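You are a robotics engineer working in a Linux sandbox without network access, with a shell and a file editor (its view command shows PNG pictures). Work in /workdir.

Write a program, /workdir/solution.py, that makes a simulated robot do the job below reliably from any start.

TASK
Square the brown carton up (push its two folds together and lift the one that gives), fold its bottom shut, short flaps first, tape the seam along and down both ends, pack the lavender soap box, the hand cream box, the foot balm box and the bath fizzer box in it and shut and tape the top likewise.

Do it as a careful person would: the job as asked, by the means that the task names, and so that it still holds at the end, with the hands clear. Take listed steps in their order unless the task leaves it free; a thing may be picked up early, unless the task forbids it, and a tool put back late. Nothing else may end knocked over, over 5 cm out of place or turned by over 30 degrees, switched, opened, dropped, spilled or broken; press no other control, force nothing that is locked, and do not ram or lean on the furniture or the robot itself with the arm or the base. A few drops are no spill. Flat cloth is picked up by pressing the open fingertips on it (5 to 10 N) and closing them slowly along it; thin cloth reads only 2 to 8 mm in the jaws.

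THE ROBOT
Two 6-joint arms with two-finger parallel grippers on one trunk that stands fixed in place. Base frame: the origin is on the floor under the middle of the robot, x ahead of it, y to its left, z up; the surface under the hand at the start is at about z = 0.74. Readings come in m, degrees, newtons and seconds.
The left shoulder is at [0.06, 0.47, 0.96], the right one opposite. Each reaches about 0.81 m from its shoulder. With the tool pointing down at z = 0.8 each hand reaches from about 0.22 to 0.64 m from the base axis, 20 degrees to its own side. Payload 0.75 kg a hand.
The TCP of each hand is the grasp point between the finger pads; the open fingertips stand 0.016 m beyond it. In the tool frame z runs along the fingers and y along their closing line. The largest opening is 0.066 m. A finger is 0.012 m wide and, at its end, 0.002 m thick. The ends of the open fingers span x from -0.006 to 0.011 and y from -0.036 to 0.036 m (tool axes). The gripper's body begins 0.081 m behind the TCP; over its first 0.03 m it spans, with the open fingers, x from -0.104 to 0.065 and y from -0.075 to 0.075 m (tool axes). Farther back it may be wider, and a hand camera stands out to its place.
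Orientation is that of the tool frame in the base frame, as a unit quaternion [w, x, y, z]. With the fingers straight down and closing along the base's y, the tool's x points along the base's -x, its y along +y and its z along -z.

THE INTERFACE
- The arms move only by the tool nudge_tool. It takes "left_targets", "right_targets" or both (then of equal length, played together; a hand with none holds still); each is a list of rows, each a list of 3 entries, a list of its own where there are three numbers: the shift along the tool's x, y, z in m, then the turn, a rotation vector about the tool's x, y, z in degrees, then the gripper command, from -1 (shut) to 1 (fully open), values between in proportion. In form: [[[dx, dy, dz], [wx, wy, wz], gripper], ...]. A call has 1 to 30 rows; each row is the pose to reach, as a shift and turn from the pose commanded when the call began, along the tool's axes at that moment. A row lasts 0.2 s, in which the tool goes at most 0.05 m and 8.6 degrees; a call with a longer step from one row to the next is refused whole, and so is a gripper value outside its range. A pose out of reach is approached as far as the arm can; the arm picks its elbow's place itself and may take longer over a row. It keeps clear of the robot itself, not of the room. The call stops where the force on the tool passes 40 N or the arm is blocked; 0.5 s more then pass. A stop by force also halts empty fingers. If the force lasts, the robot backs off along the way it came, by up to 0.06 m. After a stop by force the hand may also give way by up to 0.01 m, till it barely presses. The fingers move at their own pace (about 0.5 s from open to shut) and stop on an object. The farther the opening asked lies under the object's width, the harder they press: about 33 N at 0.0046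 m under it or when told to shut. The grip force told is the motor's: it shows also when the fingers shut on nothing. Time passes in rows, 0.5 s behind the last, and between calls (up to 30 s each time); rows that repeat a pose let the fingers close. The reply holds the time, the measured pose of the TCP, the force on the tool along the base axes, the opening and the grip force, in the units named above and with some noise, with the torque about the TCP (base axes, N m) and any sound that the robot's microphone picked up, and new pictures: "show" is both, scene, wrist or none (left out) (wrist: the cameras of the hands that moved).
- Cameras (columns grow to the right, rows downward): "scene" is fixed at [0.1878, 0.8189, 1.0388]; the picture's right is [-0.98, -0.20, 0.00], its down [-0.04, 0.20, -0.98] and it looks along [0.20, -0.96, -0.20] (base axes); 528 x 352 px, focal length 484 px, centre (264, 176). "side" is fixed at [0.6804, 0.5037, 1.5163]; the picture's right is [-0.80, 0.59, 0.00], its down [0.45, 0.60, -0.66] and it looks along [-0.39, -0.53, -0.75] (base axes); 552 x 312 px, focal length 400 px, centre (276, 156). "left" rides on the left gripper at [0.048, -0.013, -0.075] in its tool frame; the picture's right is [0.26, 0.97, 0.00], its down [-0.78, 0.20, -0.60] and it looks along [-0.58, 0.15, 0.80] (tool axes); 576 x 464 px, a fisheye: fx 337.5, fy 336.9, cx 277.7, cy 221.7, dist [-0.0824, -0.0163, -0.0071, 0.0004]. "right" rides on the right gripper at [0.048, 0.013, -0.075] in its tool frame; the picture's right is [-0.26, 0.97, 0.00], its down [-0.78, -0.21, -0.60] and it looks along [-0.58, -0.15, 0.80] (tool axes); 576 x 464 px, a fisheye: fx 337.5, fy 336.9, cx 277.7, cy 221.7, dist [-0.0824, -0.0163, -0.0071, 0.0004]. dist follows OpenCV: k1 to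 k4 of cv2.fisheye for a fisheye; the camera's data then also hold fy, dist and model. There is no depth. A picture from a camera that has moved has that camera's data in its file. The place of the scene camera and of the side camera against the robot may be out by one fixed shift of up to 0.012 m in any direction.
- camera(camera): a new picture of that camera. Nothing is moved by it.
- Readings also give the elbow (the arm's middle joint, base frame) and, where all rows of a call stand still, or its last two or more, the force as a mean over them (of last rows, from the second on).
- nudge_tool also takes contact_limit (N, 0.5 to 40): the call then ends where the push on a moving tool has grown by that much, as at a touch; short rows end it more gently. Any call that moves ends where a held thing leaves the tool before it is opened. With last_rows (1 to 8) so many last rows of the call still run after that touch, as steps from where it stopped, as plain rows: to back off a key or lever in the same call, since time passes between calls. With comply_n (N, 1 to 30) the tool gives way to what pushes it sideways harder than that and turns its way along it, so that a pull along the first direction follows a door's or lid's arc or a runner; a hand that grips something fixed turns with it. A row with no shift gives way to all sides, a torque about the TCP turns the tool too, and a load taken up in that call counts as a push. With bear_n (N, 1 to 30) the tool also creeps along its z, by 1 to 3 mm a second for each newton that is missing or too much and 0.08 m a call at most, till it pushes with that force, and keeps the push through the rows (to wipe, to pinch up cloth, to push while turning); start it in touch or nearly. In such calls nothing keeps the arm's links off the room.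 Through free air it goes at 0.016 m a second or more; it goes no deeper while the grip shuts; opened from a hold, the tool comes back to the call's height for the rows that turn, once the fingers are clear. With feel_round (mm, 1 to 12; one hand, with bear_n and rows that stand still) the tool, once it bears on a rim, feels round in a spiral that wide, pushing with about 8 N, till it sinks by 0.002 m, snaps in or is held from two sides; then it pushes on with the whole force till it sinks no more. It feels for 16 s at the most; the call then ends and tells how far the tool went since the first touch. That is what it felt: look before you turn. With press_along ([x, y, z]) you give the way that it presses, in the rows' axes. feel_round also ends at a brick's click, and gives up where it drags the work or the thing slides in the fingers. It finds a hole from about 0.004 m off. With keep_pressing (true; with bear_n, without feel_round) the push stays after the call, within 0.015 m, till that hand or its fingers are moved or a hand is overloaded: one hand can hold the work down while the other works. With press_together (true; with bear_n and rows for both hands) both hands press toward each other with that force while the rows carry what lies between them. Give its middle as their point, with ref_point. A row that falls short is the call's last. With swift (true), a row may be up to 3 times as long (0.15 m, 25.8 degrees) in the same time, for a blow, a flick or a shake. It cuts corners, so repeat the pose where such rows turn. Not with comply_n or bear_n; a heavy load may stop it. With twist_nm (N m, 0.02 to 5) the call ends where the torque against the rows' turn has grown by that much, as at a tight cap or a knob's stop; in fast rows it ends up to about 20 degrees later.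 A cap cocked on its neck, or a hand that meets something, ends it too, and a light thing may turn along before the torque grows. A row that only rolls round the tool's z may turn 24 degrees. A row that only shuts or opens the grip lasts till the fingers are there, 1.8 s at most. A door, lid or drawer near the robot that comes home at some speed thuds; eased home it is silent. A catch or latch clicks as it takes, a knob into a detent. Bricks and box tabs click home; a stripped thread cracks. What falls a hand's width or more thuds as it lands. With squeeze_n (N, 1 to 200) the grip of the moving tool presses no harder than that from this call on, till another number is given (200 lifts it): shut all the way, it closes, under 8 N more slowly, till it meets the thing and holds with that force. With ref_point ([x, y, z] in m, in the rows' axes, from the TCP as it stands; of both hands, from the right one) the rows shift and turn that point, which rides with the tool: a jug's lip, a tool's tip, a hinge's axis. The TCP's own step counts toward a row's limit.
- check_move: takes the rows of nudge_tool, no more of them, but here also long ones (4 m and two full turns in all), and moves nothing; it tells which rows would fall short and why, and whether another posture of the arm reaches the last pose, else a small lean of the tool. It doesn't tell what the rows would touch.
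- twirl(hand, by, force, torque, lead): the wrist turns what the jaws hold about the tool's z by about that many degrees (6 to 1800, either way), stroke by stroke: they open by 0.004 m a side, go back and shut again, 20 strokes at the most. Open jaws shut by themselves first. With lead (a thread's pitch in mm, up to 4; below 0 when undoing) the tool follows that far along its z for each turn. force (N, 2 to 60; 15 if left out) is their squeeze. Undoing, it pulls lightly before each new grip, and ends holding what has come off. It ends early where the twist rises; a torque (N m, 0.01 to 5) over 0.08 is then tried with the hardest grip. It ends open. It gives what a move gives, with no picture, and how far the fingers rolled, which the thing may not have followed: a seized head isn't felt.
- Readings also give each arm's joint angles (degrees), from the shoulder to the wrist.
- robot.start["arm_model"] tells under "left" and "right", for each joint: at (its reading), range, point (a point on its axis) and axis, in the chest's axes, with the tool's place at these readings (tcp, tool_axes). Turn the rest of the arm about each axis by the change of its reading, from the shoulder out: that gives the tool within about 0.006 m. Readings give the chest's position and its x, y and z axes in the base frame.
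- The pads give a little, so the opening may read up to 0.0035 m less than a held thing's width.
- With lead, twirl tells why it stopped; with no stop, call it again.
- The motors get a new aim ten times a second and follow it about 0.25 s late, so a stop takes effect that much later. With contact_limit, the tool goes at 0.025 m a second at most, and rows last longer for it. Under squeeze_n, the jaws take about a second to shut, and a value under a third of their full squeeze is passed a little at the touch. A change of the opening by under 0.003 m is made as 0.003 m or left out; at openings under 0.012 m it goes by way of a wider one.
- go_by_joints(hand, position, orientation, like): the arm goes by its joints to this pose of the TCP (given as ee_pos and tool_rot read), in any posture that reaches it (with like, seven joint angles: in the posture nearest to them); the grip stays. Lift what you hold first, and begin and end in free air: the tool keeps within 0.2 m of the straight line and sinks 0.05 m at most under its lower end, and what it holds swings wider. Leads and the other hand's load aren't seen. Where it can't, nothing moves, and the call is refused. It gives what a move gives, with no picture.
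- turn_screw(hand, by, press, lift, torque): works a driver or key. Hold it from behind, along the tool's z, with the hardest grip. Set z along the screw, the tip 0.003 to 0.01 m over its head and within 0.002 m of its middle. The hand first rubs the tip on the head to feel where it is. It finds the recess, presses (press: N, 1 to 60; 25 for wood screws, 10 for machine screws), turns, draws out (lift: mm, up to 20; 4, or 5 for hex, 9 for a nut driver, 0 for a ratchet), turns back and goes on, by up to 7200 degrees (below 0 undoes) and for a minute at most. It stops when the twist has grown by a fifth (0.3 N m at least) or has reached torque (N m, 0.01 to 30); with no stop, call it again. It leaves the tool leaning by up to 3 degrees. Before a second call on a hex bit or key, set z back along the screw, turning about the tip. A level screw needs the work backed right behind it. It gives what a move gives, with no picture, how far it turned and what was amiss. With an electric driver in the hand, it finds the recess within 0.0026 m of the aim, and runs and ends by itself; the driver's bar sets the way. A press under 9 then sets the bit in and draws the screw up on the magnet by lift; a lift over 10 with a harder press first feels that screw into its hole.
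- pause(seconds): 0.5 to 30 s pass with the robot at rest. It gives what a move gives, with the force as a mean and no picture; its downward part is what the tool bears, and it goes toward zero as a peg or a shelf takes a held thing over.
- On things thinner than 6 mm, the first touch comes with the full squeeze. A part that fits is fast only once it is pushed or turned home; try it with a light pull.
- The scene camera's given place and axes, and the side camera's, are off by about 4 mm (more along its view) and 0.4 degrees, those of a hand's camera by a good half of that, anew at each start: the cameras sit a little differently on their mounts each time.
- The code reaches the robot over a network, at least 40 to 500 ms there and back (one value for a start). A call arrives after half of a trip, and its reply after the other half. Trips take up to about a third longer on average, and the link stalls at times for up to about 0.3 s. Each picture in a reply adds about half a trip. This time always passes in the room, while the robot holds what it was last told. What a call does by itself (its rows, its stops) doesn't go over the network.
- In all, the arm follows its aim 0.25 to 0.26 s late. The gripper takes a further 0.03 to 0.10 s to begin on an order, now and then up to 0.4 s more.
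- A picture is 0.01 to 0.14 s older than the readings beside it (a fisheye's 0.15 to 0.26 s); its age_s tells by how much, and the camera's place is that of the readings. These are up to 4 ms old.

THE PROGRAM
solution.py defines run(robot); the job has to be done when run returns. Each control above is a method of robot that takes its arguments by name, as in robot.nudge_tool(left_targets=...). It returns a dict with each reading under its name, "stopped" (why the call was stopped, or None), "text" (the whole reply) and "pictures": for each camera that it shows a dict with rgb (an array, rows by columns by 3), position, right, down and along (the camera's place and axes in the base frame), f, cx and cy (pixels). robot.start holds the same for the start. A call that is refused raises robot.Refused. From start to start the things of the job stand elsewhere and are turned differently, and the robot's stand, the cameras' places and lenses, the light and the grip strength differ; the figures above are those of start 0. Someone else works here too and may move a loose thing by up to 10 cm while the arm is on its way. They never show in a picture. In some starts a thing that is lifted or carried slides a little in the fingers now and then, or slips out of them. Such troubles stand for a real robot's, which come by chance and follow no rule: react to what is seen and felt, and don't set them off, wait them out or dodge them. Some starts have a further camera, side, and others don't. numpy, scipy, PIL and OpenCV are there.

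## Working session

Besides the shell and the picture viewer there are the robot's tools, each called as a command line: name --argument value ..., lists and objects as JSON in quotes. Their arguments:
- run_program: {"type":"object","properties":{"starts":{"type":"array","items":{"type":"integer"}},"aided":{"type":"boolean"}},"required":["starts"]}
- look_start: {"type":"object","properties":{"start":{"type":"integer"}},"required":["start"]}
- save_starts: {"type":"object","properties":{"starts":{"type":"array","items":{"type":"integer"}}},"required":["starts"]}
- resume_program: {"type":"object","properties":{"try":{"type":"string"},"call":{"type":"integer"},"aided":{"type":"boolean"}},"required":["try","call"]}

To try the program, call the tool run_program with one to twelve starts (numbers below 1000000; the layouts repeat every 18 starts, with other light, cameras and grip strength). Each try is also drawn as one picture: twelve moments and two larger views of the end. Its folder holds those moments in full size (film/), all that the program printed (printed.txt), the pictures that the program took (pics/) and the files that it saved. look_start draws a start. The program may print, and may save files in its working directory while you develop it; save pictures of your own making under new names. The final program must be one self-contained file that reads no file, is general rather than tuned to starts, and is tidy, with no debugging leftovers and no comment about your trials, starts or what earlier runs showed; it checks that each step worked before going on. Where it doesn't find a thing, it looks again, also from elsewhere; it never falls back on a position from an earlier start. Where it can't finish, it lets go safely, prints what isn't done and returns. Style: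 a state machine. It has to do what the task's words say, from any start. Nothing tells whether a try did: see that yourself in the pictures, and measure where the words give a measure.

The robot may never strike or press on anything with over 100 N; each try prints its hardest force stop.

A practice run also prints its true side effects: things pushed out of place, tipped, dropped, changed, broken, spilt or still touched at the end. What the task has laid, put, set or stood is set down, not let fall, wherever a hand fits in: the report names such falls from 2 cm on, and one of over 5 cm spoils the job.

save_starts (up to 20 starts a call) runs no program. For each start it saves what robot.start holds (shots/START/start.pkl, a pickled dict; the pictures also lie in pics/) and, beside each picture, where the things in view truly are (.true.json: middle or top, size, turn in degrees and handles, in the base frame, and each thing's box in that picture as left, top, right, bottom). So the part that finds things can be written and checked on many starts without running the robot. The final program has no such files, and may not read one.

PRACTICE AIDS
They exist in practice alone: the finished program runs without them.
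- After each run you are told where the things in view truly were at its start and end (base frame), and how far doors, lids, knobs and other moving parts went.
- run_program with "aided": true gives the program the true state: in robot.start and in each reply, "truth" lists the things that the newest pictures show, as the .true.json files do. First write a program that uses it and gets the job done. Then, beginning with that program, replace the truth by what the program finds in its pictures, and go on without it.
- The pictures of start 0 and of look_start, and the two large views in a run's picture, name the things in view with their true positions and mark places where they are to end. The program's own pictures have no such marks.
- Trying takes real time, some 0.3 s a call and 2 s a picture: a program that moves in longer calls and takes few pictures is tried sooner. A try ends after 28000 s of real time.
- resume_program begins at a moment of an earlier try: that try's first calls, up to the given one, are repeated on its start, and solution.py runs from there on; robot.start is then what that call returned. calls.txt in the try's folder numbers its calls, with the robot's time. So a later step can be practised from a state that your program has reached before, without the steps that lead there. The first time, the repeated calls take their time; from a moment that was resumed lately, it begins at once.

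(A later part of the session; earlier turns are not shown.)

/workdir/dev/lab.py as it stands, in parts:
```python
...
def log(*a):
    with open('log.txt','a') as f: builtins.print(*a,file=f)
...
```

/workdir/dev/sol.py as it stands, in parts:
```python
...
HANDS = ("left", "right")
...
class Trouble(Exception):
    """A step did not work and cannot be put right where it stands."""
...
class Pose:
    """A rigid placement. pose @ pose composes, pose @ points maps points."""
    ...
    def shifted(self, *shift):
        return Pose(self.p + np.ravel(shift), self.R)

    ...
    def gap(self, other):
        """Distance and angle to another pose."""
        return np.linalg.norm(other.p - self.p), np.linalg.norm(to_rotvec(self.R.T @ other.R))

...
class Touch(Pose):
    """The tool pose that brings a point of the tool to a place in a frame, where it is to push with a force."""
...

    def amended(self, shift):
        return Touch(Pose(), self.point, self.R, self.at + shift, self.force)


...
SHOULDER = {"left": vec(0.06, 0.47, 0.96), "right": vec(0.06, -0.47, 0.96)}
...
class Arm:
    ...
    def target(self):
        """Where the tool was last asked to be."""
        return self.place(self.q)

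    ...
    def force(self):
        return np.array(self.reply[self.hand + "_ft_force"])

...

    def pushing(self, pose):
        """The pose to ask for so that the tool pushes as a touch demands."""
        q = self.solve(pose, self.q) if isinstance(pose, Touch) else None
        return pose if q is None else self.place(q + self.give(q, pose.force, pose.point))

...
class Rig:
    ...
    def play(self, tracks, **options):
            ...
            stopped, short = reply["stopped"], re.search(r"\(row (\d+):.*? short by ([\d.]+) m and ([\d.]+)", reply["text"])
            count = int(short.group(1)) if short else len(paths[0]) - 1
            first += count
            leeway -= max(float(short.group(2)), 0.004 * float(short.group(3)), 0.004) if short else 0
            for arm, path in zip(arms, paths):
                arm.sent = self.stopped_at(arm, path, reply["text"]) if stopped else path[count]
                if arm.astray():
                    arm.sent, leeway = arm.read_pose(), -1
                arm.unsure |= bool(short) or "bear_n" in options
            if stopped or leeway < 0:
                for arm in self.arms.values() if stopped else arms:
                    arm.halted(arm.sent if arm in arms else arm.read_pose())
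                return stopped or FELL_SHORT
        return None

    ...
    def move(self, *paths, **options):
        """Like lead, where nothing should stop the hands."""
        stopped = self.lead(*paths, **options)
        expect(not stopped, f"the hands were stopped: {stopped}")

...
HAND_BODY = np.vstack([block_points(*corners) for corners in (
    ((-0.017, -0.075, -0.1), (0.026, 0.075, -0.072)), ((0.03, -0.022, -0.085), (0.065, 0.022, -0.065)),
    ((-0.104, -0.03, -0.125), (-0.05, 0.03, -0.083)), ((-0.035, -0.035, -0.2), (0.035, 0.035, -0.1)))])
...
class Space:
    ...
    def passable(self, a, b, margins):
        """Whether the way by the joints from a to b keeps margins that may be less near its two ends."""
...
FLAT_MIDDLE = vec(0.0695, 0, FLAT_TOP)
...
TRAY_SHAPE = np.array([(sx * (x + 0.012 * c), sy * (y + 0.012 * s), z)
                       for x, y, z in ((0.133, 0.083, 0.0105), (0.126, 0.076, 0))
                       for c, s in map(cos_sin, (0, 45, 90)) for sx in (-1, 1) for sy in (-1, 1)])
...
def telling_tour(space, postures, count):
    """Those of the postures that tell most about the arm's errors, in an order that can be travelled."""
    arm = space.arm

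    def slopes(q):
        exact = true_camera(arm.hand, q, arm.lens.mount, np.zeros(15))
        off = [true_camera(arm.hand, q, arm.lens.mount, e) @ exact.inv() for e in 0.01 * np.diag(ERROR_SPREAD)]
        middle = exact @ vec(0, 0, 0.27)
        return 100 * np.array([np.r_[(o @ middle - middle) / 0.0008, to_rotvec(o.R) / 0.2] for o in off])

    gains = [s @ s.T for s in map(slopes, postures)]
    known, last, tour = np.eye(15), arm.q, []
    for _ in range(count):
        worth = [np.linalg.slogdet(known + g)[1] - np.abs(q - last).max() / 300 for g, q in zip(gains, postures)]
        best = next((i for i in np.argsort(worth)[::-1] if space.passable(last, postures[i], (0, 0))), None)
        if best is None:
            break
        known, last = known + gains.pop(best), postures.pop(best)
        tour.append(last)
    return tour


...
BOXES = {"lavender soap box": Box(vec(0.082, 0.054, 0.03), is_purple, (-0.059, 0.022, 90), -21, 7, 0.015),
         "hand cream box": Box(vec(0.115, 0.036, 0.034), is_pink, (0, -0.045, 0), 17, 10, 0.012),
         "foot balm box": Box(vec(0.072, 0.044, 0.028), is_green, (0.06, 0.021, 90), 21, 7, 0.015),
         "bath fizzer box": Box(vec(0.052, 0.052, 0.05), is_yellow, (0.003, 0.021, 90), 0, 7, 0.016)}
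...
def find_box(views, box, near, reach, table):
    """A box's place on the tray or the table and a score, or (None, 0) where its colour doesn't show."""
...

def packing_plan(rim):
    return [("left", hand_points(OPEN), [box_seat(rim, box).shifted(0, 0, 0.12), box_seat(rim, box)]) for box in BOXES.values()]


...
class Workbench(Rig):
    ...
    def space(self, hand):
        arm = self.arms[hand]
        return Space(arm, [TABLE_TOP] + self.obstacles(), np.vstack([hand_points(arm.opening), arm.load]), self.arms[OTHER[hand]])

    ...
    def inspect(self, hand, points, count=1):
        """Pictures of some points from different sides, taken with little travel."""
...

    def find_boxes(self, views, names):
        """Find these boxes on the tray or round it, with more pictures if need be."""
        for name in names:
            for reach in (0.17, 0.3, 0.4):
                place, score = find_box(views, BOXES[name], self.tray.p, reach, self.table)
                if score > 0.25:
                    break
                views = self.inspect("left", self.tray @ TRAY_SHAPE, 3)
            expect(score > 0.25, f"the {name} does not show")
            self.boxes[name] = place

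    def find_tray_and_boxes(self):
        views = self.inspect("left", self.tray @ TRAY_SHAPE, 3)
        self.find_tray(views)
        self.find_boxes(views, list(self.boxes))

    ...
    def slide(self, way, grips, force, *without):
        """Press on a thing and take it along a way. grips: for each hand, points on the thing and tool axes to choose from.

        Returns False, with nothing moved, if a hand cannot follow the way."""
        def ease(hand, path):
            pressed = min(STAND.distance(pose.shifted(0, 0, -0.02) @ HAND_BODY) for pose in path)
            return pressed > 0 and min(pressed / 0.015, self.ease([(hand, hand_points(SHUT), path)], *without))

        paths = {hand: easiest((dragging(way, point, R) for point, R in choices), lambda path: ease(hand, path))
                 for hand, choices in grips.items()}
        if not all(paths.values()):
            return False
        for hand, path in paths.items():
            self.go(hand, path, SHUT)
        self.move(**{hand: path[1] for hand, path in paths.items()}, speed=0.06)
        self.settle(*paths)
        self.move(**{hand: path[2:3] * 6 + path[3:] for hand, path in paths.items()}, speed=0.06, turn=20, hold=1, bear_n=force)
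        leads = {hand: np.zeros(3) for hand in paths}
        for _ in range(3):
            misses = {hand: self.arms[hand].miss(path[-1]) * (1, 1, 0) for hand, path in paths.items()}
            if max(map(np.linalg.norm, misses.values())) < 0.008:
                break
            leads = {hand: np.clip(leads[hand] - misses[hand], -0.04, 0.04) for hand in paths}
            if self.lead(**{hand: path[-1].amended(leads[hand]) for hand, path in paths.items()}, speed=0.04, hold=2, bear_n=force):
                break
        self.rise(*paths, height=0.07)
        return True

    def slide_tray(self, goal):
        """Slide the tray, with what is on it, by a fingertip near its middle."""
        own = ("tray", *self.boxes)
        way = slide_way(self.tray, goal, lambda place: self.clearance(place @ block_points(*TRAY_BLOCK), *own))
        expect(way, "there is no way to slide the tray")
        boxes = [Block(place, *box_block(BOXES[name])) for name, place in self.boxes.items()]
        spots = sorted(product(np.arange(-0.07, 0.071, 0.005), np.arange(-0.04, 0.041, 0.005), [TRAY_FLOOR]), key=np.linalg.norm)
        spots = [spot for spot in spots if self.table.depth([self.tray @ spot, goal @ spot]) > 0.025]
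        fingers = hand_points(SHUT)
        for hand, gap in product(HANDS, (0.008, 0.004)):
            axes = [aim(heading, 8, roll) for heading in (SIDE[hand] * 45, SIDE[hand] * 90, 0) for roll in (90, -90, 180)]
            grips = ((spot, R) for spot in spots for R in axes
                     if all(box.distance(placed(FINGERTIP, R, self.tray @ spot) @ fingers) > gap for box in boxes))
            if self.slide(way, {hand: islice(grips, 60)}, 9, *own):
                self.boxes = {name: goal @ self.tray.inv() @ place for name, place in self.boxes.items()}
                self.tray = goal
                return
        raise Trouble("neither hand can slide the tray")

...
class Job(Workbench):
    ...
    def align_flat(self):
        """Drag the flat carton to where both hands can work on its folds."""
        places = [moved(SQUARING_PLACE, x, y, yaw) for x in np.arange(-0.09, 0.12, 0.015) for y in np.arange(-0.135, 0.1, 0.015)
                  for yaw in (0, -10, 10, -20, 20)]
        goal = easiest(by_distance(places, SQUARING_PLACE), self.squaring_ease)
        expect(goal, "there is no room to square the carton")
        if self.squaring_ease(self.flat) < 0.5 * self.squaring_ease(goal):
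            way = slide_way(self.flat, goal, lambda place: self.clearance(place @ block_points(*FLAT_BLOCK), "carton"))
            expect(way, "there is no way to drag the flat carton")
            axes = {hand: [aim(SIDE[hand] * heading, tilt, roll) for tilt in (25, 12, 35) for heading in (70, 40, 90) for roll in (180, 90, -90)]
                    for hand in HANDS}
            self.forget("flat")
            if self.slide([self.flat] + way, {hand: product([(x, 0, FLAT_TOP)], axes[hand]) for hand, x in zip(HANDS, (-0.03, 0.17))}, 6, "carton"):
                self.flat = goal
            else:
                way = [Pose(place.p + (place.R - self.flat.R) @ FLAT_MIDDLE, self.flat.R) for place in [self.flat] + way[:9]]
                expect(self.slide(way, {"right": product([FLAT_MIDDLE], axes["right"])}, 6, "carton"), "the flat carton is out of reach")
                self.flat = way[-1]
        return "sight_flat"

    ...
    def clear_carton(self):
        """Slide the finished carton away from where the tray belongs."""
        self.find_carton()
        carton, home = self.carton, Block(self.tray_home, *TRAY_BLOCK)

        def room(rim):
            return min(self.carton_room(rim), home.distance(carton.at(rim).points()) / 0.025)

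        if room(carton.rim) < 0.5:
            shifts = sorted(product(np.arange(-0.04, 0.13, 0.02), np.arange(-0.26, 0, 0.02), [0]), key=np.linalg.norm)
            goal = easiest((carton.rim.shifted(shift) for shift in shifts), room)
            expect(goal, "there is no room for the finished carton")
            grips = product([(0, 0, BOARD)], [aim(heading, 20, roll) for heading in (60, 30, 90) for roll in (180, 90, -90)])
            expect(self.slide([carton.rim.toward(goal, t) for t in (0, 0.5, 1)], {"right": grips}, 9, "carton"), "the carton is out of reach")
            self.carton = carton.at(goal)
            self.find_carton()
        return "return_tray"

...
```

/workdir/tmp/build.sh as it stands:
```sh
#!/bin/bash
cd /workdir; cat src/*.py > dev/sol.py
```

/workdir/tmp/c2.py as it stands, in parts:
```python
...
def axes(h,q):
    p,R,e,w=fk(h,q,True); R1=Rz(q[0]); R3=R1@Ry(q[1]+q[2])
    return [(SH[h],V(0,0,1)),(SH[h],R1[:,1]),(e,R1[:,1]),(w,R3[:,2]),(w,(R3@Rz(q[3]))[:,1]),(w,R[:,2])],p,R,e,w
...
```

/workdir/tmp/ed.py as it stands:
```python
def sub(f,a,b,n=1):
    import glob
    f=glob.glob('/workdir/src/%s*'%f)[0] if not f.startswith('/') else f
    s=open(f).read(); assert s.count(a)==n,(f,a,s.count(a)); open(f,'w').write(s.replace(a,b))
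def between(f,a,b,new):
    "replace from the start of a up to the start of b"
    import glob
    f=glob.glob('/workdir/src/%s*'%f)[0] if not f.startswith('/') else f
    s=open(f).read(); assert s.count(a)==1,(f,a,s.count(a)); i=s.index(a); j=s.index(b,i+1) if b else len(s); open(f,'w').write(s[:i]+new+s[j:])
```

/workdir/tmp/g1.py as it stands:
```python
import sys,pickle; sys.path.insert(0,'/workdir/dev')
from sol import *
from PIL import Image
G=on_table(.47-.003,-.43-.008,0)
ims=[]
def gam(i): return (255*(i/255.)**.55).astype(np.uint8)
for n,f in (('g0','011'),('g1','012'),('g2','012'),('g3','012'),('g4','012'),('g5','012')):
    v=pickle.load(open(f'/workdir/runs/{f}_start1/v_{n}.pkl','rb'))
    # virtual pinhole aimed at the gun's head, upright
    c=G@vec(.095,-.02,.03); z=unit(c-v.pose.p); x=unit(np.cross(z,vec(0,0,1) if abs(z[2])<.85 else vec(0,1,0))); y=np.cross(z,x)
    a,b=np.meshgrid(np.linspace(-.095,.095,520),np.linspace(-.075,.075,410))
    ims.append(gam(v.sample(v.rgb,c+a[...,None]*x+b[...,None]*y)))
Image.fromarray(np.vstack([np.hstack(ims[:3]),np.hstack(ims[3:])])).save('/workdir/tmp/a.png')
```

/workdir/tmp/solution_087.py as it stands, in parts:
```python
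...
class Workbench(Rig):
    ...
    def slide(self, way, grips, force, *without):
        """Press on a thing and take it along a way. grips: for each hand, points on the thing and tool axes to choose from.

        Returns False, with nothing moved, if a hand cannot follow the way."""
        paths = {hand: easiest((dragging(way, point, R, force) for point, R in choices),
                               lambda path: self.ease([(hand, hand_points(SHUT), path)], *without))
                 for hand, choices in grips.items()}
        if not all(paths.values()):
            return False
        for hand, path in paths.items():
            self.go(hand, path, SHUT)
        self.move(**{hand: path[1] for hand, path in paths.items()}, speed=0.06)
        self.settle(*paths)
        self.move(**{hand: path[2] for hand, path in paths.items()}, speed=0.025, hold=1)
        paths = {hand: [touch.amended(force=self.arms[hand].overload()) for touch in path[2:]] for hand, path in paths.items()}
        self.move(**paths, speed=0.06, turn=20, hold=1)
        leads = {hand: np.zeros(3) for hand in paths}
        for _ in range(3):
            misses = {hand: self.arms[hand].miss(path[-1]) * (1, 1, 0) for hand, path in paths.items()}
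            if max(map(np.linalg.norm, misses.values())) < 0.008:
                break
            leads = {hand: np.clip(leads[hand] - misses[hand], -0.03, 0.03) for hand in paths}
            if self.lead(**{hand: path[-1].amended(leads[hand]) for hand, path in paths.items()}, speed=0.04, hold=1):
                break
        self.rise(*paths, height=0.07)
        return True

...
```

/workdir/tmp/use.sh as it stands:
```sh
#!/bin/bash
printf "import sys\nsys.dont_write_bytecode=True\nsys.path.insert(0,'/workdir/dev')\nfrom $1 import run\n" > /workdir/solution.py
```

```bash
cd /workdir/tmp && python3 - <<'E'
from ed import *
sub('10_',"""    def amended(self, shift):
        return Touch(Pose(), self.point, self.R, self.at + shift, self.force)""","""    def amended(self, shift=0.0, press=0.0):
        return Touch(Pose(), self.point, self.R, self.at + shift, self.force - (0, 0, press))""")
sub('20_',"""                arm.unsure |= bool(short) or "bear_n" in options""","""                arm.unsure |= bool(short)""")
sub('20_',"""    def pushing(self, pose):""",'''    def lack(self, force):
        """How much harder to press down for this force. Near its shoulder, more of the arm's reading is friction."""
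        reach = np.linalg.norm((self.target.p - SHOULDER[self.hand])[:2])
        return np.clip((force + np.interp(reach, (0.3, 0.6), (6, 0)) - self.force[2]) / 1.35, -12, 6)

    def pushing(self, pose):''')
between('70_',"        self.move(**{hand: path[2:3] * 6","        leads = {hand","""        presses = dict.fromkeys(paths, 6.0)
        for _ in range(3):
            self.move(**{hand: path[2].amended(press=presses[hand]) for hand, path in paths.items()}, speed=0.025, hold=2)
            lacks = {hand: self.arms[hand].lack(force) for hand in paths}
            presses = {hand: np.clip(presses[hand] + lacks[hand], -4, 16) for hand in paths}
            if max(map(abs, lacks.values())) < 2.5:
                break
        paths = {hand: [touch.amended(press=presses[hand]) for touch in path[2:]] for hand, path in paths.items()}
        self.move(**paths, speed=0.06, turn=20, hold=1)
""")
sub('70_',"leads[hand] - misses[hand], -0.04, 0.04)","leads[hand] - misses[hand], -0.03, 0.03)")
sub('70_',"speed=0.04, hold=2, bear_n=force):","speed=0.04, hold=1):")
sub('70_',"pose.shifted(0, 0, -0.02) @ HAND_BODY","pose.shifted(0, 0, -0.025) @ HAND_BODY")
sub('70_',"{hand: islice(grips, 60)}, 9, *own","{hand: islice(grips, 60)}, 11, *own")
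sub('80_',"""zip(HANDS, (-0.03, 0.17))}, 6, "carton")""","""zip(HANDS, (-0.03, 0.17))}, 9, "carton")""")
sub('80_',"""product([FLAT_MIDDLE], axes["right"])}, 6, "carton")""","""product([FLAT_MIDDLE], axes["right"])}, 11, "carton")""")
sub('80_',"""{"right": grips}, 9, "carton")""","""{"right": grips}, 11, "carton")""")
sub('50_',"if space.passable(last, postures[i], (0, 0))), None)","if not tour or space.passable(last, postures[i], (0, 0))), None)")
between('70_',"    def find_boxes(self","    def find_tray_and_boxes",'''    def find_boxes(self, views, names):
        """Find these boxes on the tray or round it, with more pictures if need be."""
        for name in names:
            expected = self.boxes.get(name)
            for reach in (0.17, 0.17, 0.3, 0.4):
                views = views or self.inspect("left", self.tray @ TRAY_SHAPE, 3)
                place, score = find_box(views, BOXES[name], self.tray.p, reach, self.table)
                if is_sure(place, score, expected, 0.015):
                    break
                expected, views = place, []
            else:
                raise Trouble(f"the {name} does not show")
            self.boxes[name] = place

''')
sub('62_',"def packing_plan(rim):",'''def is_sure(place, score, expected, within):
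    """Glare can wash a box's top out, so a faint match counts too if it lies where the box was expected."""
    return score > 0.25 or score > 0.1 and expected is not None and place.gap(expected)[0] < within


def packing_plan(rim):''')
sub('80_',"""            if score > 0.25:
                break
            self.find_boxes""","""            if is_sure(place, score, self.boxes[name], 0.007):
                break
            self.find_boxes""")
E
cd /workdir; cat dev/g1.py; sed -n 1,200p src/65_gun.py
```

```text
"""run the real states with logging; settings in dev/cfg.py"""
from lab import *
import cfg, traceback
J=None
def wrap_method(cls,name,after):
    f=getattr(cls,name)
    def g(*a,**k):
        r=f(*a,**k); after(r,*a,**k); return r
    setattr(cls,name,g)
def draw(view,parts,name):
    im=np.ascontiguousarray(view.rgb).copy()
    for p in outline(view,parts)[1]: cv2.circle(im,(int(p[0]),int(p[1])),1,(255,0,0),-1)
    Image.fromarray(im).save(name)
def fitted(r,c,views,*a,**k):
    n=J.robot.n
    log('   fit#%d'%n,r[0].rim.p,'yaw %.1f skew %.1f'%(r[0].rim.yaw,r[0].skew),np.round(r[0].angles),'share %.2f n %d'%r[1:],'moved',np.round(1e3*(r[0].rim.p-c.rim.p)[:2]))
    if not os.path.exists('fit_%03d.pkl'%n): pickle.dump((c,views,J.robot.truth),open('fit_%03d.pkl'%n,'wb'))
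    for v in views: draw(v,r[0].parts(),'f_%03d_%s.png'%(n,v.hand))
def packed(job):
    t=job.robot.truth; U=cfg.true_rim(job)
    for n in BOXES:
        if n not in job.boxes and n in t: log('   ',n,'in carton',np.round(1e3*(U.inv()@np.array(t[n]['centre'])-(0,0,FLOOR))),'yaw %.0f'%wrap(t[n]['yaw']-U.yaw),'tilt',t[n].get('tilt'))
def things(job,tag):
    tap=job.robot; cams=[c for c in ('side','scene') if c in CAMS]
    pic(job,'scene',tag); t=tap.truth; fr=tap.fresh
    if job.carton is None and job.flat is not None:
        F=true_flat(job); log('   flat true',F.p,'%.1f'%F.yaw,'est-true',np.round((job.flat.p-F.p)*1e3),'%.1f'%(job.flat.yaw-F.yaw))
    elif job.carton is not None:
        try: truth_box(job,off=(0,0,0),cams=cams)
        except Exception as e: log('   no truth box',e)
        c=job.carton; log('   est centre',c.rim@vec(0,0,-.0505),'yaw %.1f skew %.1f'%(c.rim.yaw,c.skew),np.round(c.angles))
    if tag=='set_box' and not job.boxes: packed(job)
    if tag in ('take_stock','clear_tray','return_tray','spread_flaps','look_again'):
        g=t['grey gift tray']; log('   tray true',g['centre'],g['yaw'],'est-true',np.round((job.tray.p-g['centre'])*1e3))
        for n,p in job.boxes.items(): log('   ',n,t[n]['centre'],t[n]['yaw'],np.round((p.p-t[n]['centre'])[:2]*1e3),'%.0f'%(wrap(4*(p.yaw-t[n]['yaw']))/4))
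def run(robot):
    global J,CAMS
    J,label=begin(robot); J.robot.verbose=cfg.VERBOSE
    CAMS=getattr(J,'cams',None) or list(robot.start['pictures']); J.cams=CAMS
    wrap_method(Carton,'search',fitted)
    def init(s,*a):
        Exception.__init__(s,*a); log('   TROUBLE',*a,[f.name for f in traceback.extract_stack() if 'sol.py' in f.filename][-5:]); st(J)
    Trouble.__init__=init
    if hasattr(cfg,'hook'): cfg.hook(J,globals())
    state=getattr(cfg,'FROM',None) or label or 'survey'; first=True
    try:
        while state and (first or state not in cfg.UNTIL):
            if not first: snap(J,state)
            first=False; t0=time.process_time(); was=state
            state=J.step(state); log('   cpu %.1f'%(time.process_time()-t0))
            if was not in ('survey','fetch_gun','tape','pick_box') or state=='draw_back':
                try: things(J,was)
                except Exception as e: log('   things failed',repr(e))
        if state: snap(J,state)
    except Exception: log(traceback.format_exc())


# ------------------------------------------------------------ the tape gun
# Its frame lies on the table under its middle, x from the handle to the roller. It is taken by the handle from above;
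# when lifted it swivels in the fingers till the handle's end meets the hand. Upright, its weight twists it a little.

ROLLER, ROLLER_RADIUS = vec(0.1415, -0.0505, 0.029), 0.012
GUN_WEIGHT, GUN_MIDDLE, GUN_HANDLE, HANDLE_WIDTH = 4.5, vec(0.02, 0, 0.029), vec(-0.05, -0.018, 0.029), 0.022
GUN_PARTS = [((-0.154, -0.03, 0.01), (-0.03, -0.007, 0.048)), ((-0.02, -0.047, 0), (0.09, 0.063, 0.058)),
             ((0.09, -0.063, 0), (0.154, -0.025, 0.058))]
SEAM, FULL_LEAN = BOARD + ROLLER_RADIUS, 82


def gun_grasp(height):
    """The tool's pose in the gun's frame, with the fingertips so high over the table."""
    return placed(FINGERTIP, aim(0), (-0.058, -0.018, height))


def gun_hold(height):
    """The tool's pose in the frame of the gun once that has swivelled."""
    pivot = vec(0.003, 0, 0.008)
    return gun_grasp(height) @ Pose(pivot, rot_y(-32 - 600 * height)) @ Pose(-pivot)


def drum(x, y, radius, low, high):
    return np.array([(x + radius * c, y + radius * s, z) for c, s in map(cos_sin, range(0, 360, 15)) for z in (low, high)])


GUN_GRASP, GUN_HOLD = gun_grasp(0.007), gun_hold(0.005)
GUN_LOAD = GUN_HOLD.inv() @ np.vstack([block_points(*part, 0.03) for part in GUN_PARTS])
GUN_SHAPE = [np.array([(x, -0.018 + sy * y, 0.0295 + sz * z) for x in (-0.1535, -0.033)
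                       for y, z in ((0.011, 0.0125), (0.007, 0.0165)) for sy in (-1, 1) for sz in (-1, 1)]),
             drum(0.035, 0.008, 0.054, 0.005, 0.055), drum(0.14, -0.052, ROLLER_RADIUS, 0.005, 0.053)]


def fit_gun(views, guess):
    """The gun's place on the table near a guess, and the share of its outline that fits."""
    x, share, count = fit_outline(views, is_not_mat, lambda x: [moved(guess, *x) @ part for part in GUN_SHAPE], vec(0.02, 0.02, 8))
    return moved(guess, *x), share * (count > 50)


def spot_gun(view):
    """The gun's place, found by its red handle, and the share of its outline that fits."""
    grid, handle = plan_grid(on_table(0.42, -0.52, 0), 0.32, 0.004, 0.035), GUN_SHAPE[0].mean(0) * (1, 1, 0)
    place = match_plan(view.sample(view.evidence(is_red), grid), grid, [GUN_SHAPE[0] - handle], range(0, 180, 4))[0]
    return max((fit_gun([view], place @ Pose(R=rot_z(turn)) @ Pose(-handle)) for turn in (0, 180)), key=lambda fit: fit[1])


def measure_hold(view, tool):
    """How the gun sits in the hand, from the rim of its roll, which shows between the fingers; None if it does not."""
    tape = view.evidence(is_tape)
    band = np.array([[(-0.015, y, 0.055 + z) for y in np.linspace(-0.029, -0.017, 9)] for z in np.linspace(-0.002, 0.002, 8)])

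    def contrast(hold):
        values = view.sample(tape, tool @ hold.inv() @ band)
        return values[:4].mean() - values[4:].mean()

    hold = max(map(gun_hold, np.arange(-0.005, 0.016, 0.0004)), key=contrast)
    return hold if contrast(hold) > 0.5 else None


def gun_hand(rim, x, y, z, lean, hold=GUN_HOLD):
    """The tool pose that sets the roller at x, y, z in the rim's frame, the gun leaning forward by so much.

    It is set a little askew, so that pushing on it does not swivel it back in the fingers."""
    upright, skew = np.array([[1.0, 0, 0], [0, 0, 1], [0, -1, 0]]), 1 + 1.7 * max(cos_sin(lean)[1], 0)
    return rim @ placed(ROLLER, upright @ rot_z(90 + lean) @ rot_y(skew), (x, y, z)) @ hold


def steepest_lean(rim, z):
    """How far the gun may lean with its roller at this height before the hand meets the robot's stand."""
    return min(np.degrees(np.arccos((STAND.high[2] + 0.015 - rim.p[2] - z) / 0.253)) - 11.7, FULL_LEAN)


class Stroke:
    """Leads the gun's roller along the seam through stations (x, y, z, lean, push along x, push along z)."""

    def __init__(self, rig, rim, hold, station):
        self.rig, self.arm, self.rim, self.hold = rig, rig.right, rim, hold
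        self.station, self.aim = np.array(station, float), np.r_[station, 0]
        self.side, self.droop, self.extra = 0.0, 0.0, np.zeros(3)
        self.q = self.arm.solve(gun_hand(rim, *station[:4]), self.arm.q)
        self.width, rig.heard = self.arm.width, ""

    def seat(self, droop):
        """The tool's pose in the gun's frame, and the roller in the tool's, where the gun has drooped by so many degrees."""
        hold = self.hold @ Pose(R=rot_z(-droop))
        return hold, hold.inv() @ ROLLER

    def posture(self, aim):
        """Joint angles that put the roller in place and, near a straight wrist, give up a little of the gun's bearing."""
        hold, roller = self.seat(aim[6])
        wanted, last = gun_hand(self.rim, *aim[:4], hold), self.q

        def misfit(q):
            tool = self.arm.place(q)
            return np.r_[(tool @ roller - wanted @ roller) / 0.0003, to_rotvec(wanted.R.T @ tool.R) / 3,
                         (q - last) / vec(30, 30, 30, 2.5, 30, 30)]

        self.q = least_squares(misfit, last).x
        push = self.rim.R @ (vec(aim[4], 0, aim[5]) + self.extra)
        return self.q + self.arm.give(self.q, vec(0, 0, GUN_WEIGHT), hold.inv() @ GUN_MIDDLE) + self.arm.give(self.q, push, roller)

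    def run(self, *stations, speed=0.02):
        """Go through stations in one move."""
        track = []
        for station in stations:
            last, self.station = self.aim, np.array(station, float)
            self.aim = np.r_[self.station + (0, self.side, 0, 0, 0, 0), self.droop]
            self.aim[3] = min(self.aim[3], steepest_lean(self.rim, self.aim[2]))
            step = np.abs(self.aim - last)
            count = max(np.linalg.norm(step[:3]) / speed / ROW_TIME, step[3] / 12 / ROW_TIME, step[4:].max() / 2, 1)
            track += [self.posture(aim) for aim in np.linspace(last, self.aim, 1 + int(np.ceil(count)))[1:]]
        stopped = self.rig.play({"right": [(q, SHUT) for q in track + track[-1:]]})
        expect(not stopped, f"the tape gun was stopped: {stopped}")
        expect(self.arm.has_grip(), "the tape gun has slipped out of the fingers")
        self.width = min(self.width, self.arm.width)

    def error(self):
        """From where the roller would be in an unyielding grip to where it is aimed, in the rim's frame."""
        return self.aim[:3] - self.rim.inv() @ (self.arm.pose @ self.seat(self.aim[6])[1])

    def twist(self):
        """How far the handle forces the jaws apart, which it does from about 2 N across the gun."""
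        return self.arm.width - self.width

    def trail(self):
        """With the gun upright in free air: how far the roller trails by the twist that has stayed."""
        return np.interp(self.twist(), (0.0001, 0.0003, 0.001), (0, 0.012, 0.018))

    def hears(self, sound):
        """Whether there was this sound since it was last asked for. Tape rips as it is laid, and snaps where it is cut."""
        heard, self.rig.heard = sound in self.rig.heard, self.rig.heard.replace(sound, "")
        return heard

    def correct(self, within=0.004):
        """Push against whatever holds the roller off its aim, along the axes on which it does not press."""
        free = vec(abs(self.station[4]) < 3, 1, self.station[5] == 0)
        self.extra *= free
        for _ in range(4):
            error = self.error() * free
            if np.abs(error).max() < within:
                return
            stiffness = self.rim.R.T @ self.arm.stiffness(self.seat(self.aim[6])[1]) @ self.rim.R
            self.extra = np.clip(self.extra + 0.7 * (stiffness @ error) * free, -10, 10)
            self.run(self.station)

    def lay(self, part, *stations):
        """Go through stations till tape comes off the roll. If none does, go back and try a little to either side."""
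        back, middle = self.station, self.side
        self.hears("rip")
        for side in (0, -0.009, 0.009, -0.018, 0.018):
            if side:
                self.side = middle + side
                self.run(back)
            for station in stations:
                self.run(station)
                self.correct()
                if self.hears("rip"):
                    return
        raise Trouble(f"no tape comes off the roll on {part}")

    def expect_whole(self, part):
        expect(not self.hears("snap"), f"the tape has broken on {part}")

    def roll(self, y, *xs):
        """Along the top, bearing on it at the height where it is felt to be."""
        for x in xs:
            height = np.clip(self.aim[2] - self.error()[2], SEAM - 0.008, SEAM + 0.003)
            self.lay("the seam", (x, y, height, -3, 1, -8))
            expect(self.twist() < 0.0015, "the roller has caught on something")

    def feel_top(self):
        """Set the roller down lightly, and from now on take heights from where it comes to rest."""
        x, y, _, lean = self.station[:4]
        self.run((x, y, SEAM, lean, 0, -5))
        self.rim = self.rim.shifted(0, 0, np.clip(-self.error()[2], -0.012, 0.012))

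    def descend(self, y, skew):
        """Down the near wall till tape has come off there. The gun droops as it is pressed on, and the wrist makes up for that."""
        rips, edge = 0, vec(BODY[0], 0, 0)
        self.rim = self.rim @ Pose(edge, rot_z(-skew)) @ Pose(-edge)
        for x, side in ((0.113, 0), (0.108, 0), (0.104, -0.009), (0.104, 0.009), (0.098, 0)):
            self.side = side
            if self.station[4] < 0:
                self.run((0.124, y, self.station[2], FULL_LEAN, 0, 0))
            self.run((0.122, y, -0.008, FULL_LEAN, 0, 0))
            self.correct()
            self.hears("rip")
            for z in (-0.01, -0.027, -0.045):
                self.run((x, y, z, FULL_LEAN, -5, 0))
                self.droop = np.interp(self.twist(), (0.0002, 0.0006, 0.005), (0, 6.5, 20))
                ripped = self.hears("rip")
                rips += ripped
            if ripped or rips > 1:
                return
        raise Trouble("no tape comes off the roll on the near end")

    def leave(self):
        """Take the roller off the wall that it is on, and up."""
```

```bash
cd /workdir && grep -n "def lack" -A4 src/20_motion.py && grep -n "def slide(" -A40 src/70_bench.py && grep -n "def dragging" -A6 src/61_touches.py && grep -n "is_sure" src/*.py
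```

```text
87:    def lack(self, force):
88-        """How much harder to press down for this force. Near its shoulder, more of the arm's reading is friction."""
89-        reach = np.linalg.norm((self.target.p - SHOULDER[self.hand])[:2])
90-        return np.clip((force + np.interp(reach, (0.3, 0.6), (6, 0)) - self.force[2]) / 1.35, -12, 6)
91-
202:    def slide(self, way, grips, force, *without):
203-        """Press on a thing and take it along a way. grips: for each hand, points on the thing and tool axes to choose from.
204-
205-        Returns False, with nothing moved, if a hand cannot follow the way."""
206-        def ease(hand, path):
207-            pressed = min(STAND.distance(pose.shifted(0, 0, -0.025) @ HAND_BODY) for pose in path)
208-            return pressed > 0 and min(pressed / 0.015, self.ease([(hand, hand_points(SHUT), path)], *without))
209-
210-        paths = {hand: easiest((dragging(way, point, R) for point, R in choices), lambda path: ease(hand, path))
211-                 for hand, choices in grips.items()}
212-        if not all(paths.values()):
213-            return False
214-        for hand, path in paths.items():
215-            self.go(hand, path, SHUT)
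216-        self.move(**{hand: path[1] for hand, path in paths.items()}, speed=0.06)
217-        self.settle(*paths)
218-        presses = dict.fromkeys(paths, 6.0)
219-        for _ in range(3):
220-            self.move(**{hand: path[2].amended(press=presses[hand]) for hand, path in paths.items()}, speed=0.025, hold=2)
221-            lacks = {hand: self.arms[hand].lack(force) for hand in paths}
222-            presses = {hand: np.clip(presses[hand] + lacks[hand], -4, 16) for hand in paths}
223-            if max(map(abs, lacks.values())) < 2.5:
224-                break
225-        paths = {hand: [touch.amended(press=presses[hand]) for touch in path[2:]] for hand, path in paths.items()}
226-        self.move(**paths, speed=0.06, turn=20, hold=1)
227-        leads = {hand: np.zeros(3) for hand in paths}
228-        for _ in range(3):
229-            misses = {hand: self.arms[hand].miss(path[-1]) * (1, 1, 0) for hand, path in paths.items()}
230-            if max(map(np.linalg.norm, misses.values())) < 0.008:
231-                break
232-            leads = {hand: np.clip(leads[hand] - misses[hand], -0.03, 0.03) for hand in paths}
233-            if self.lead(**{hand: path[-1].amended(leads[hand]) for hand, path in paths.items()}, speed=0.04, hold=1):
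234-                break
235-        self.rise(*paths, height=0.07)
236-        return True
237-
238-    def slide_tray(self, goal):
239-        """Slide the tray, with what is on it, by a fingertip near its middle."""
240-        own = ("tray", *self.boxes)
241-        way = slide_way(self.tray, goal, lambda place: self.clearance(place @ block_points(*TRAY_BLOCK), *own))
242-        expect(way, "there is no way to slide the tray")
24:def dragging(way, point, R):
25-    """A shut hand comes down on a point of a thing and takes it along a way."""
26-    spots = [place @ point for place in way]
27-    return ([Touch(Pose(), FINGERTIP, R, spots[0] + (0, 0, height)) for height in (0.065, 0.008, 0)]
28-            + [Touch(Pose(), FINGERTIP, R, b, 4 * unit(b - a + 1e-9)) for a, b in zip(spots, spots[1:])])
29-
30-
src/30_camera.py:86:def is_surely_mat(r, g, b):
src/45_table.py:17:            votes = votes + steep * (view.sample(view.evidence(is_surely_mat), grid) > 0.6)
src/62_boxes.py:105:def is_sure(place, score, expected, within):
src/70_bench.py:156:                if is_sure(place, score, expected, 0.015):
src/80_job.py:376:            if is_sure(place, score, self.boxes[name], 0.007):
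```

```bash
cd /workdir && sed -i "s/^UNTIL=.*/UNTIL=[]/" dev/cfg.py && cat >> dev/cfg.py <<'E'
    import sol
    sure=sol.is_sure
    def logged(place,score,expected,within):
        r=sure(place,score,expected,within)
        log('   match %.2f'%score,'gap %.0f'%(1e3*place.gap(expected)[0]) if place is not None and expected is not None else '',bool(r)); return r
    sol.is_sure=logged
E
bash tmp/build.sh && bash tmp/use.sh g1 && for k in 0 2; do timeout 280 python3 dev/dry.py 053 $k 2>&1 | tail -3; done
```

```text
    slide ['left'] [0.379 0.28  0.74 ] 147 -> [0.376 0.182 0.74 ] 147 True
  return_tray cpu 0 robot 35 
  finish cpu 0 robot 6 
    slide ['left'] [0.38  0.259 0.74 ] 67 -> [0.384 0.147 0.74 ] 67 True
  return_tray cpu 0 robot 32 
  finish cpu 0 robot 11 
```

run_program --starts '[19,20,24,14]' --aided true

```text
start 19: the program ran to its end; ended at 2756 s after 1264 calls; force stops 0; side effects: none; picture: runs/089_start19/film.png
truly, at the start (base frame, m): brown carton middle [0.446, -0.038, 0.742], turned -105.0 degrees; lavender soap box middle [0.355, 0.338, 0.759], turned -62.0 degrees; brown carton inside top [0.403, -0.027, 0.813], turned -105.0 degrees; hand cream box middle [0.432, 0.373, 0.761], turned -62.0 degrees; foot balm box middle [0.416, 0.214, 0.758], turned -62.0 degrees; bath fizzer box middle [0.494, 0.247, 0.769], turned -62.0 degrees; brown carton back bottom flap middle [0.327, -0.152, 0.751], turned to 0.0 degrees (shut 90.0, open 0.0); brown carton front bottom flap middle [0.362, -0.016, 0.742], turned to 0.0 degrees (shut 90.0, open 0.0); brown carton left bottom flap middle [0.374, 0.012, 0.748], turned to 0.0 degrees (shut 90.0, open 0.0); brown carton back wall middle [0.41, -0.174, 0.751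], turned to 178.0 degrees (shut 90.0, open 0.0); brown carton left wall middle [0.454, -0.009, 0.748], turned to 2.0 degrees (shut 90.0, open 0.0); brown carton back top flap middle [0.494, -0.196, 0.751], turned to 0.0 degrees (shut 90.0, open 0.0); brown carton front top flap middle [0.529, -0.06, 0.742], turned to 0.0 degrees (shut 90.0, open 0.0); brown carton left top flap middle [0.533, -0.03, 0.748], turned to 0.0 degrees (shut 90.0, open 0.0); grey gift tray middle [0.422, 0.297, 0.746], turned -62.0 degrees; carton leaflet middle [0.75, -0.1, 0.873], turned -90.0 degrees
truly, at the end (base frame, m): brown carton middle [0.379, -0.161, 0.792], turned 162.0 degrees; tape gun middle [0.471, -0.434, 0.769], turned 0.0 degrees; grey gift tray middle [0.417, 0.301, 0.746], turned -61.0 degrees; brown carton front top flap middle [0.39, -0.127, 0.843], turned to 90.4 degrees (shut 90.0, open 0.0); brown carton left top flap middle [0.462, -0.114, 0.838], turned to 91.5 degrees (shut 90.0, open 0.0); brown carton right top flap middle [0.337, -0.071, 0.837], turned to 93.0 degrees (shut 90.0, open 0.0)
truly, parts that move: brown carton back bottom flap turns from 90 (shut) to 0 (open) degrees: 0 at the start, -6.6 to 90.8 on the way, 90 at the end; brown carton front bottom flap turns from 90 (shut) to 0 (open) degrees: 0 at the start, -1.5 to 90.9 on the way, 90.2 at the end; brown carton left bottom flap turns from 90 (shut) to 0 (open) degrees: 0 at the start, 0 to 157.8 on the way, 89.7 at the end; brown carton back wall turns from 90 (shut) to 0 (open) degrees: 178 at the start, 45 to 178 on the way, 91.6 at the end; brown carton left wall turns from 90 (shut) to 0 (open) degrees: 2 at the start, 2 to 135 on the way, 88.4 at the end; brown carton back top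 flap turns from 90 (shut) to 0 (open) degrees: 0 at the start, -153.7 to 90.5 on the way, 90.5 at the end; brown carton front top flap turns from 90 (shut) to 0 (open) degrees: 0 at the start, -151.8 to 90.5 on the way, 90.4 at the end; brown carton left top flap turns from 90 (shut) to 0 (open) degrees: 0 at the start, 0 to 144.3 on the way, 91.5 at the end

start 20: the program ran to its end; ended at 1630 s after 860 calls; force stops 0; side effects: none; picture: runs/089_start20/film.png
truly, at the start (base frame, m): brown carton middle [0.293, -0.215, 0.742], turned -79.0 degrees; lavender soap box middle [0.372, 0.223, 0.759], turned -113.0 degrees; brown carton inside top [0.249, -0.224, 0.813], turned -79.0 degrees; hand cream box middle [0.448, 0.184, 0.761], turned -113.0 degrees; foot balm box middle [0.314, 0.097, 0.758], turned -113.0 degrees; bath fizzer box middle [0.389, 0.057, 0.769], turned -113.0 degrees; grey gift tray middle [0.382, 0.145, 0.746], turned -113.0 degrees; brown carton back top flap middle [0.404, -0.336, 0.751], turned to 0.0 degrees (shut 90.0, open 0.0); brown carton right top flap middle [0.406, -0.366, 0.744], turned to -0.0 degrees (shut 90.0, open 0.0); brown carton front top flap middle [0.377, -0.199, 0.742], turned to 0.0 degrees (shut 90.0, open 0.0); brown carton left top flap middle [0.368, -0.17, 0.748], turned to 0.0 degrees (shut 90.0, open 0.0); carton leaflet middle [0.677, -0.307, 0.873], turned -89.0 degrees; brown carton back wall middle [0.32, -0.353, 0.751], turned to 178.0 degrees (shut 90.0, open 0.0); brown carton right wall middle [0.326, -0.382, 0.744], turned to 2.0 degrees (shut 90.0, open 0.0); brown carton left wall middle [0.287, -0.186, 0.748], turned to 2.0 degrees (shut 90.0, open 0.0);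 brown carton back bottom flap middle [0.235, -0.369, 0.751], turned to 0.0 degrees (shut 90.0, open 0.0)
truly, at the end (base frame, m): brown carton middle [0.332, -0.175, 0.792], turned 179.0 degrees; tape gun middle [0.377, -0.592, 0.769], turned 16.0 degrees; brown carton front top flap middle [0.333, -0.139, 0.843], turned to 90.3 degrees (shut 90.0, open 0.0); brown carton right top flap middle [0.265, -0.1, 0.838], turned to 91.9 degrees (shut 90.0, open 0.0); brown carton left top flap middle [0.397, -0.105, 0.839], turned to 90.5 degrees (shut 90.0, open 0.0); grey gift tray middle [0.38, 0.143, 0.746], turned -112.0 degrees; brown carton back top flap middle [0.329, -0.067, 0.843], turned to 90.4 degrees (shut 90.0, open 0.0); brown carton right wall middle [0.229, -0.101, 0.792], turned to 87.7 degrees (shut 90.0, open 0.0)
truly, parts that move: brown carton back top flap turns from 90 (shut) to 0 (open) degrees: 0 at the start, -154.2 to 90.4 on the way, 90.4 at the end; brown carton right top flap turns from 90 (shut) to 0 (open) degrees: -0 at the start, -0 to 153.2 on the way, 91.9 at the end; brown carton front top flap turns from 90 (shut) to 0 (open) degrees: 0 at the start, -153.2 to 90.5 on the way, 90.3 at the end; brown carton left top flap turns from 90 (shut) to 0 (open) degrees: 0 at the start, 0 to 149.4 on the way, 90.5 at the end; brown carton back wall turns from 90 (shut) to 0 (open) degrees: 178 at the start, 45 to 178 on the way, 92.3 at the end; brown carton right wall turns from 90 (shut) to 0 (open) degrees: 2 at the start, 2 to 135 on the way, 87.7 at the end; brown carton left wall turns from 90 (shut) to 0 (open) degrees: 2 at the start, 2 to 135 on the way, 87.7 at the end; brown carton back bottom flap turns from 90 (shut) to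 0 (open) degrees: 0 at the start, -8.2 to 90.6 on the way, 90.5 at the end

start 24: the program ran to its end; ended at 2453 s after 1374 calls; force stops 0; side effects: none; picture: runs/089_start24/film.png
truly, at the start (base frame, m): brown carton middle [0.36, -0.14, 0.742], turned -118.0 degrees; lavender soap box middle [0.466, 0.273, 0.759], turned 172.0 degrees; brown carton inside top [0.321, -0.119, 0.813], turned -118.0 degrees; hand cream box middle [0.449, 0.189, 0.761], turned 172.0 degrees; foot balm box middle [0.33, 0.296, 0.758], turned 172.0 degrees; bath fizzer box middle [0.311, 0.213, 0.769], turned 172.0 degrees; grey gift tray middle [0.393, 0.242, 0.746], turned 172.0 degrees; brown carton left bottom flap middle [0.302, -0.075, 0.748], turned to 0.0 degrees (shut 90.0, open 0.0); brown carton front bottom flap middle [0.284, -0.099, 0.742], turned to 0.0 degrees (shut 90.0, open 0.0); brown carton back bottom flap middle [0.217, -0.222, 0.751], turned to 0.0 degrees (shut 90.0, open 0.0); brown carton left wall middle [0.374, -0.114, 0.748], turned to 2.0 degrees (shut 90.0, open 0.0); brown carton back wall middle [0.293, -0.263, 0.751], turned to 178.0 degrees (shut 90.0, open 0.0); brown carton right bottom flap middle [0.206, -0.251, 0.744], turned to -0.0 degrees (shut 90.0, open 0.0); brown carton right wall middle [0.279, -0.29, 0.744], turned to 2.0 degrees (shut 90.0, open 0.0); brown carton left top flap middle [0.447, -0.153, 0.748], turned to 0.0 degrees (shut 90.0, open 0.0); brown carton front top flap middle [0.436, -0.182, 0.742], turned to 0.0 degrees (shut 90.0, open 0.0)
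truly, at the end (base frame, m): brown carton middle [0.31, -0.16, 0.792], turned 151.0 degrees; grey gift tray middle [0.398, 0.257, 0.746], turned 173.0 degrees; tape gun middle [0.528, -0.475, 0.769], turned -4.0 degrees; brown carton front top flap middle [0.328, -0.129, 0.843], turned to 90.4 degrees (shut 90.0, open 0.0); brown carton left top flap middle [0.4, -0.129, 0.838], turned to 92.2 degrees (shut 90.0, open 0.0); brown carton left wall middle [0.431, -0.145, 0.792], turned to 87.3 degrees (shut 90.0, open 0.0); brown carton right top flap middle [0.285, -0.062, 0.837], turned to 92.7 degrees (shut 90.0, open 0.0); brown carton back top flap middle [0.357, -0.063, 0.843], turned to 90.4 degrees (shut 90.0, open 0.0)
truly, parts that move: brown carton left bottom flap turns from 90 (shut) to 0 (open) degrees: 0 at the start, 0 to 156.8 on the way, 89.9 at the end; brown carton front bottom flap turns from 90 (shut) to 0 (open) degrees: 0 at the start, 0 to 90.5 on the way, 90.2 at the end; brown carton back bottom flap turns from 90 (shut) to 0 (open) degrees: 0 at the start, -6.6 to 90.6 on the way, 90.2 at the end; brown carton left wall turns from 90 (shut) to 0 (open) degrees: 2 at the start, 2 to 135 on the way, 87.3 at the end; brown carton back wall turns from 90 (shut) to 0 (open) degrees: 178 at the start, 45 to 178 on the way, 92.7 at the end; brown carton right bottom flap turns from 90 (shut) to 0 (open) degrees: -0 at the start, -0 to 164.6 on the way, 89.8 at the end; brown carton right wall turns from 90 (shut) to 0 (open) degrees: 2 at the start, 2 to 135 on the way, 87.3 at the end; brown carton left top flap turns from 90 (shut) to 0 (open) degrees: 0 at the start, 0 to 149.6 on the way, 92.2 at the end

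start 14: the program ran to its end; ended at 1981 s after 647 calls; force stops 0; side effects: none; picture: runs/089_start14/film.png
truly, at the start (base frame, m): brown carton middle [0.365, -0.209, 0.742], turned -107.0 degrees; lavender soap box middle [0.522, 0.079, 0.759], turned 95.0 degrees; brown carton inside top [0.323, -0.196, 0.813], turned -107.0 degrees; hand cream box middle [0.437, 0.078, 0.761], turned 95.0 degrees; foot balm box middle [0.516, 0.217, 0.758], turned 95.0 degrees; bath fizzer box middle [0.431, 0.218, 0.769], turned 95.0 degrees; grey gift tray middle [0.477, 0.144, 0.746], turned 95.0 degrees; brown carton left wall middle [0.374, -0.18, 0.748], turned to 2.0 degrees (shut 90.0, open 0.0); brown carton left bottom flap middle [0.295, -0.156, 0.748], turned to 0.0 degrees (shut 90.0, open 0.0); brown carton front bottom flap middle [0.283, -0.184, 0.742], turned to 0.0 degrees (shut 90.0, open 0.0); brown carton left top flap middle [0.453, -0.203, 0.748], turned to 0.0 degrees (shut 90.0, open 0.0); brown carton back wall middle [0.325, -0.343, 0.751], turned to 178.0 degrees (shut 90.0, open 0.0); brown carton front top flap middle [0.448, -0.233, 0.742], turned to 0.0 degrees (shut 90.0, open 0.0); red pajama shorts middle [0.689, 0.11, 0.773], its own corners (two of the hem, then the upper outer ends) [[0.643, 0.121, 0.741], [0.652, -0.009, 0.741], [0.756, -0.008, 0.746], [0.782, 0.14, 0.742]], the middle of its top edge [0.709, 0.035, 0.741], 18% lying open; brown carton back bottom flap middle [0.243, -0.318, 0.751], turned to 0.0 degrees (shut 90.0, open 0.0); brown carton back top flap middle [0.408, -0.368, 0.751], turned to 0.0 degrees (shut 90.0, open 0.0)
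truly, at the end (base frame, m): brown carton middle [0.4, -0.184, 0.742], turned -108.0 degrees; lavender soap box middle [0.516, 0.091, 0.759], turned 95.0 degrees; brown carton inside top [0.358, -0.171, 0.813], turned -108.0 degrees; hand cream box middle [0.431, 0.089, 0.761], turned 95.0 degrees; foot balm box middle [0.508, 0.229, 0.758], turned 95.0 degrees; bath fizzer box middle [0.423, 0.229, 0.769], turned 95.0 degrees; brown carton right wall middle [0.349, -0.346, 0.744], turned to 2.0 degrees (shut 90.0, open 0.0); brown carton back wall middle [0.358, -0.318, 0.751], turned to 178.0 degrees (shut 90.0, open 0.0); brown carton right bottom flap middle [0.27, -0.321, 0.744], turned to -0.0 degrees (shut 90.0, open 0.0); brown carton right top flap middle [0.428, -0.371, 0.744], turned to -0.0 degrees (shut 90.0, open 0.0); brown carton back bottom flap middle [0.276, -0.291, 0.751], turned to 0.0 degrees (shut 90.0, open 0.0); brown carton back top flap middle [0.44, -0.344, 0.751], turned to 0.0 degrees (shut 90.0, open 0.0); tape gun middle [0.355, -0.647, 0.769], turned -5.0 degrees; brown carton front bottom flap middle [0.318, -0.158, 0.742], turned to 0.0 degrees (shut 90.0, open 0.0); brown carton front top flap middle [0.483, -0.21, 0.742], turned to 0.0 degrees (shut 90.0, open 0.0); brown carton left wall middle [0.409, -0.155, 0.748], turned to 2.0 degrees (shut 90.0, open 0.0)
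truly, parts that move: brown carton left wall turns from 90 (shut) to 0 (open) degrees: 2 at the start, 2 to 2 on the way, 2 at the end; brown carton left bottom flap turns from 90 (shut) to 0 (open) degrees: 0 at the start, 0 to 0 on the way, 0 at the end; brown carton front bottom flap turns from 90 (shut) to 0 (open) degrees: 0 at the start, 0 to 0 on the way, 0 at the end; brown carton left top flap turns from 90 (shut) to 0 (open) degrees: 0 at the start, 0 to 0 on the way, 0 at the end; brown carton back wall turns from 90 (shut) to 0 (open) degrees: 178 at the start, 178 to 178 on the way, 178 at the end; brown carton front top flap turns from 90 (shut) to 0 (open) degrees: 0 at the start, 0 to 0 on the way, 0 at the end; brown carton back bottom flap turns from 90 (shut) to 0 (open) degrees: 0 at the start, 0 to 0 on the way, 0 at the end; brown carton back top flap turns from 90 (shut) to 0 (open) degrees: 0 at the start, 0 to 0 on the way, 0 at the end
```

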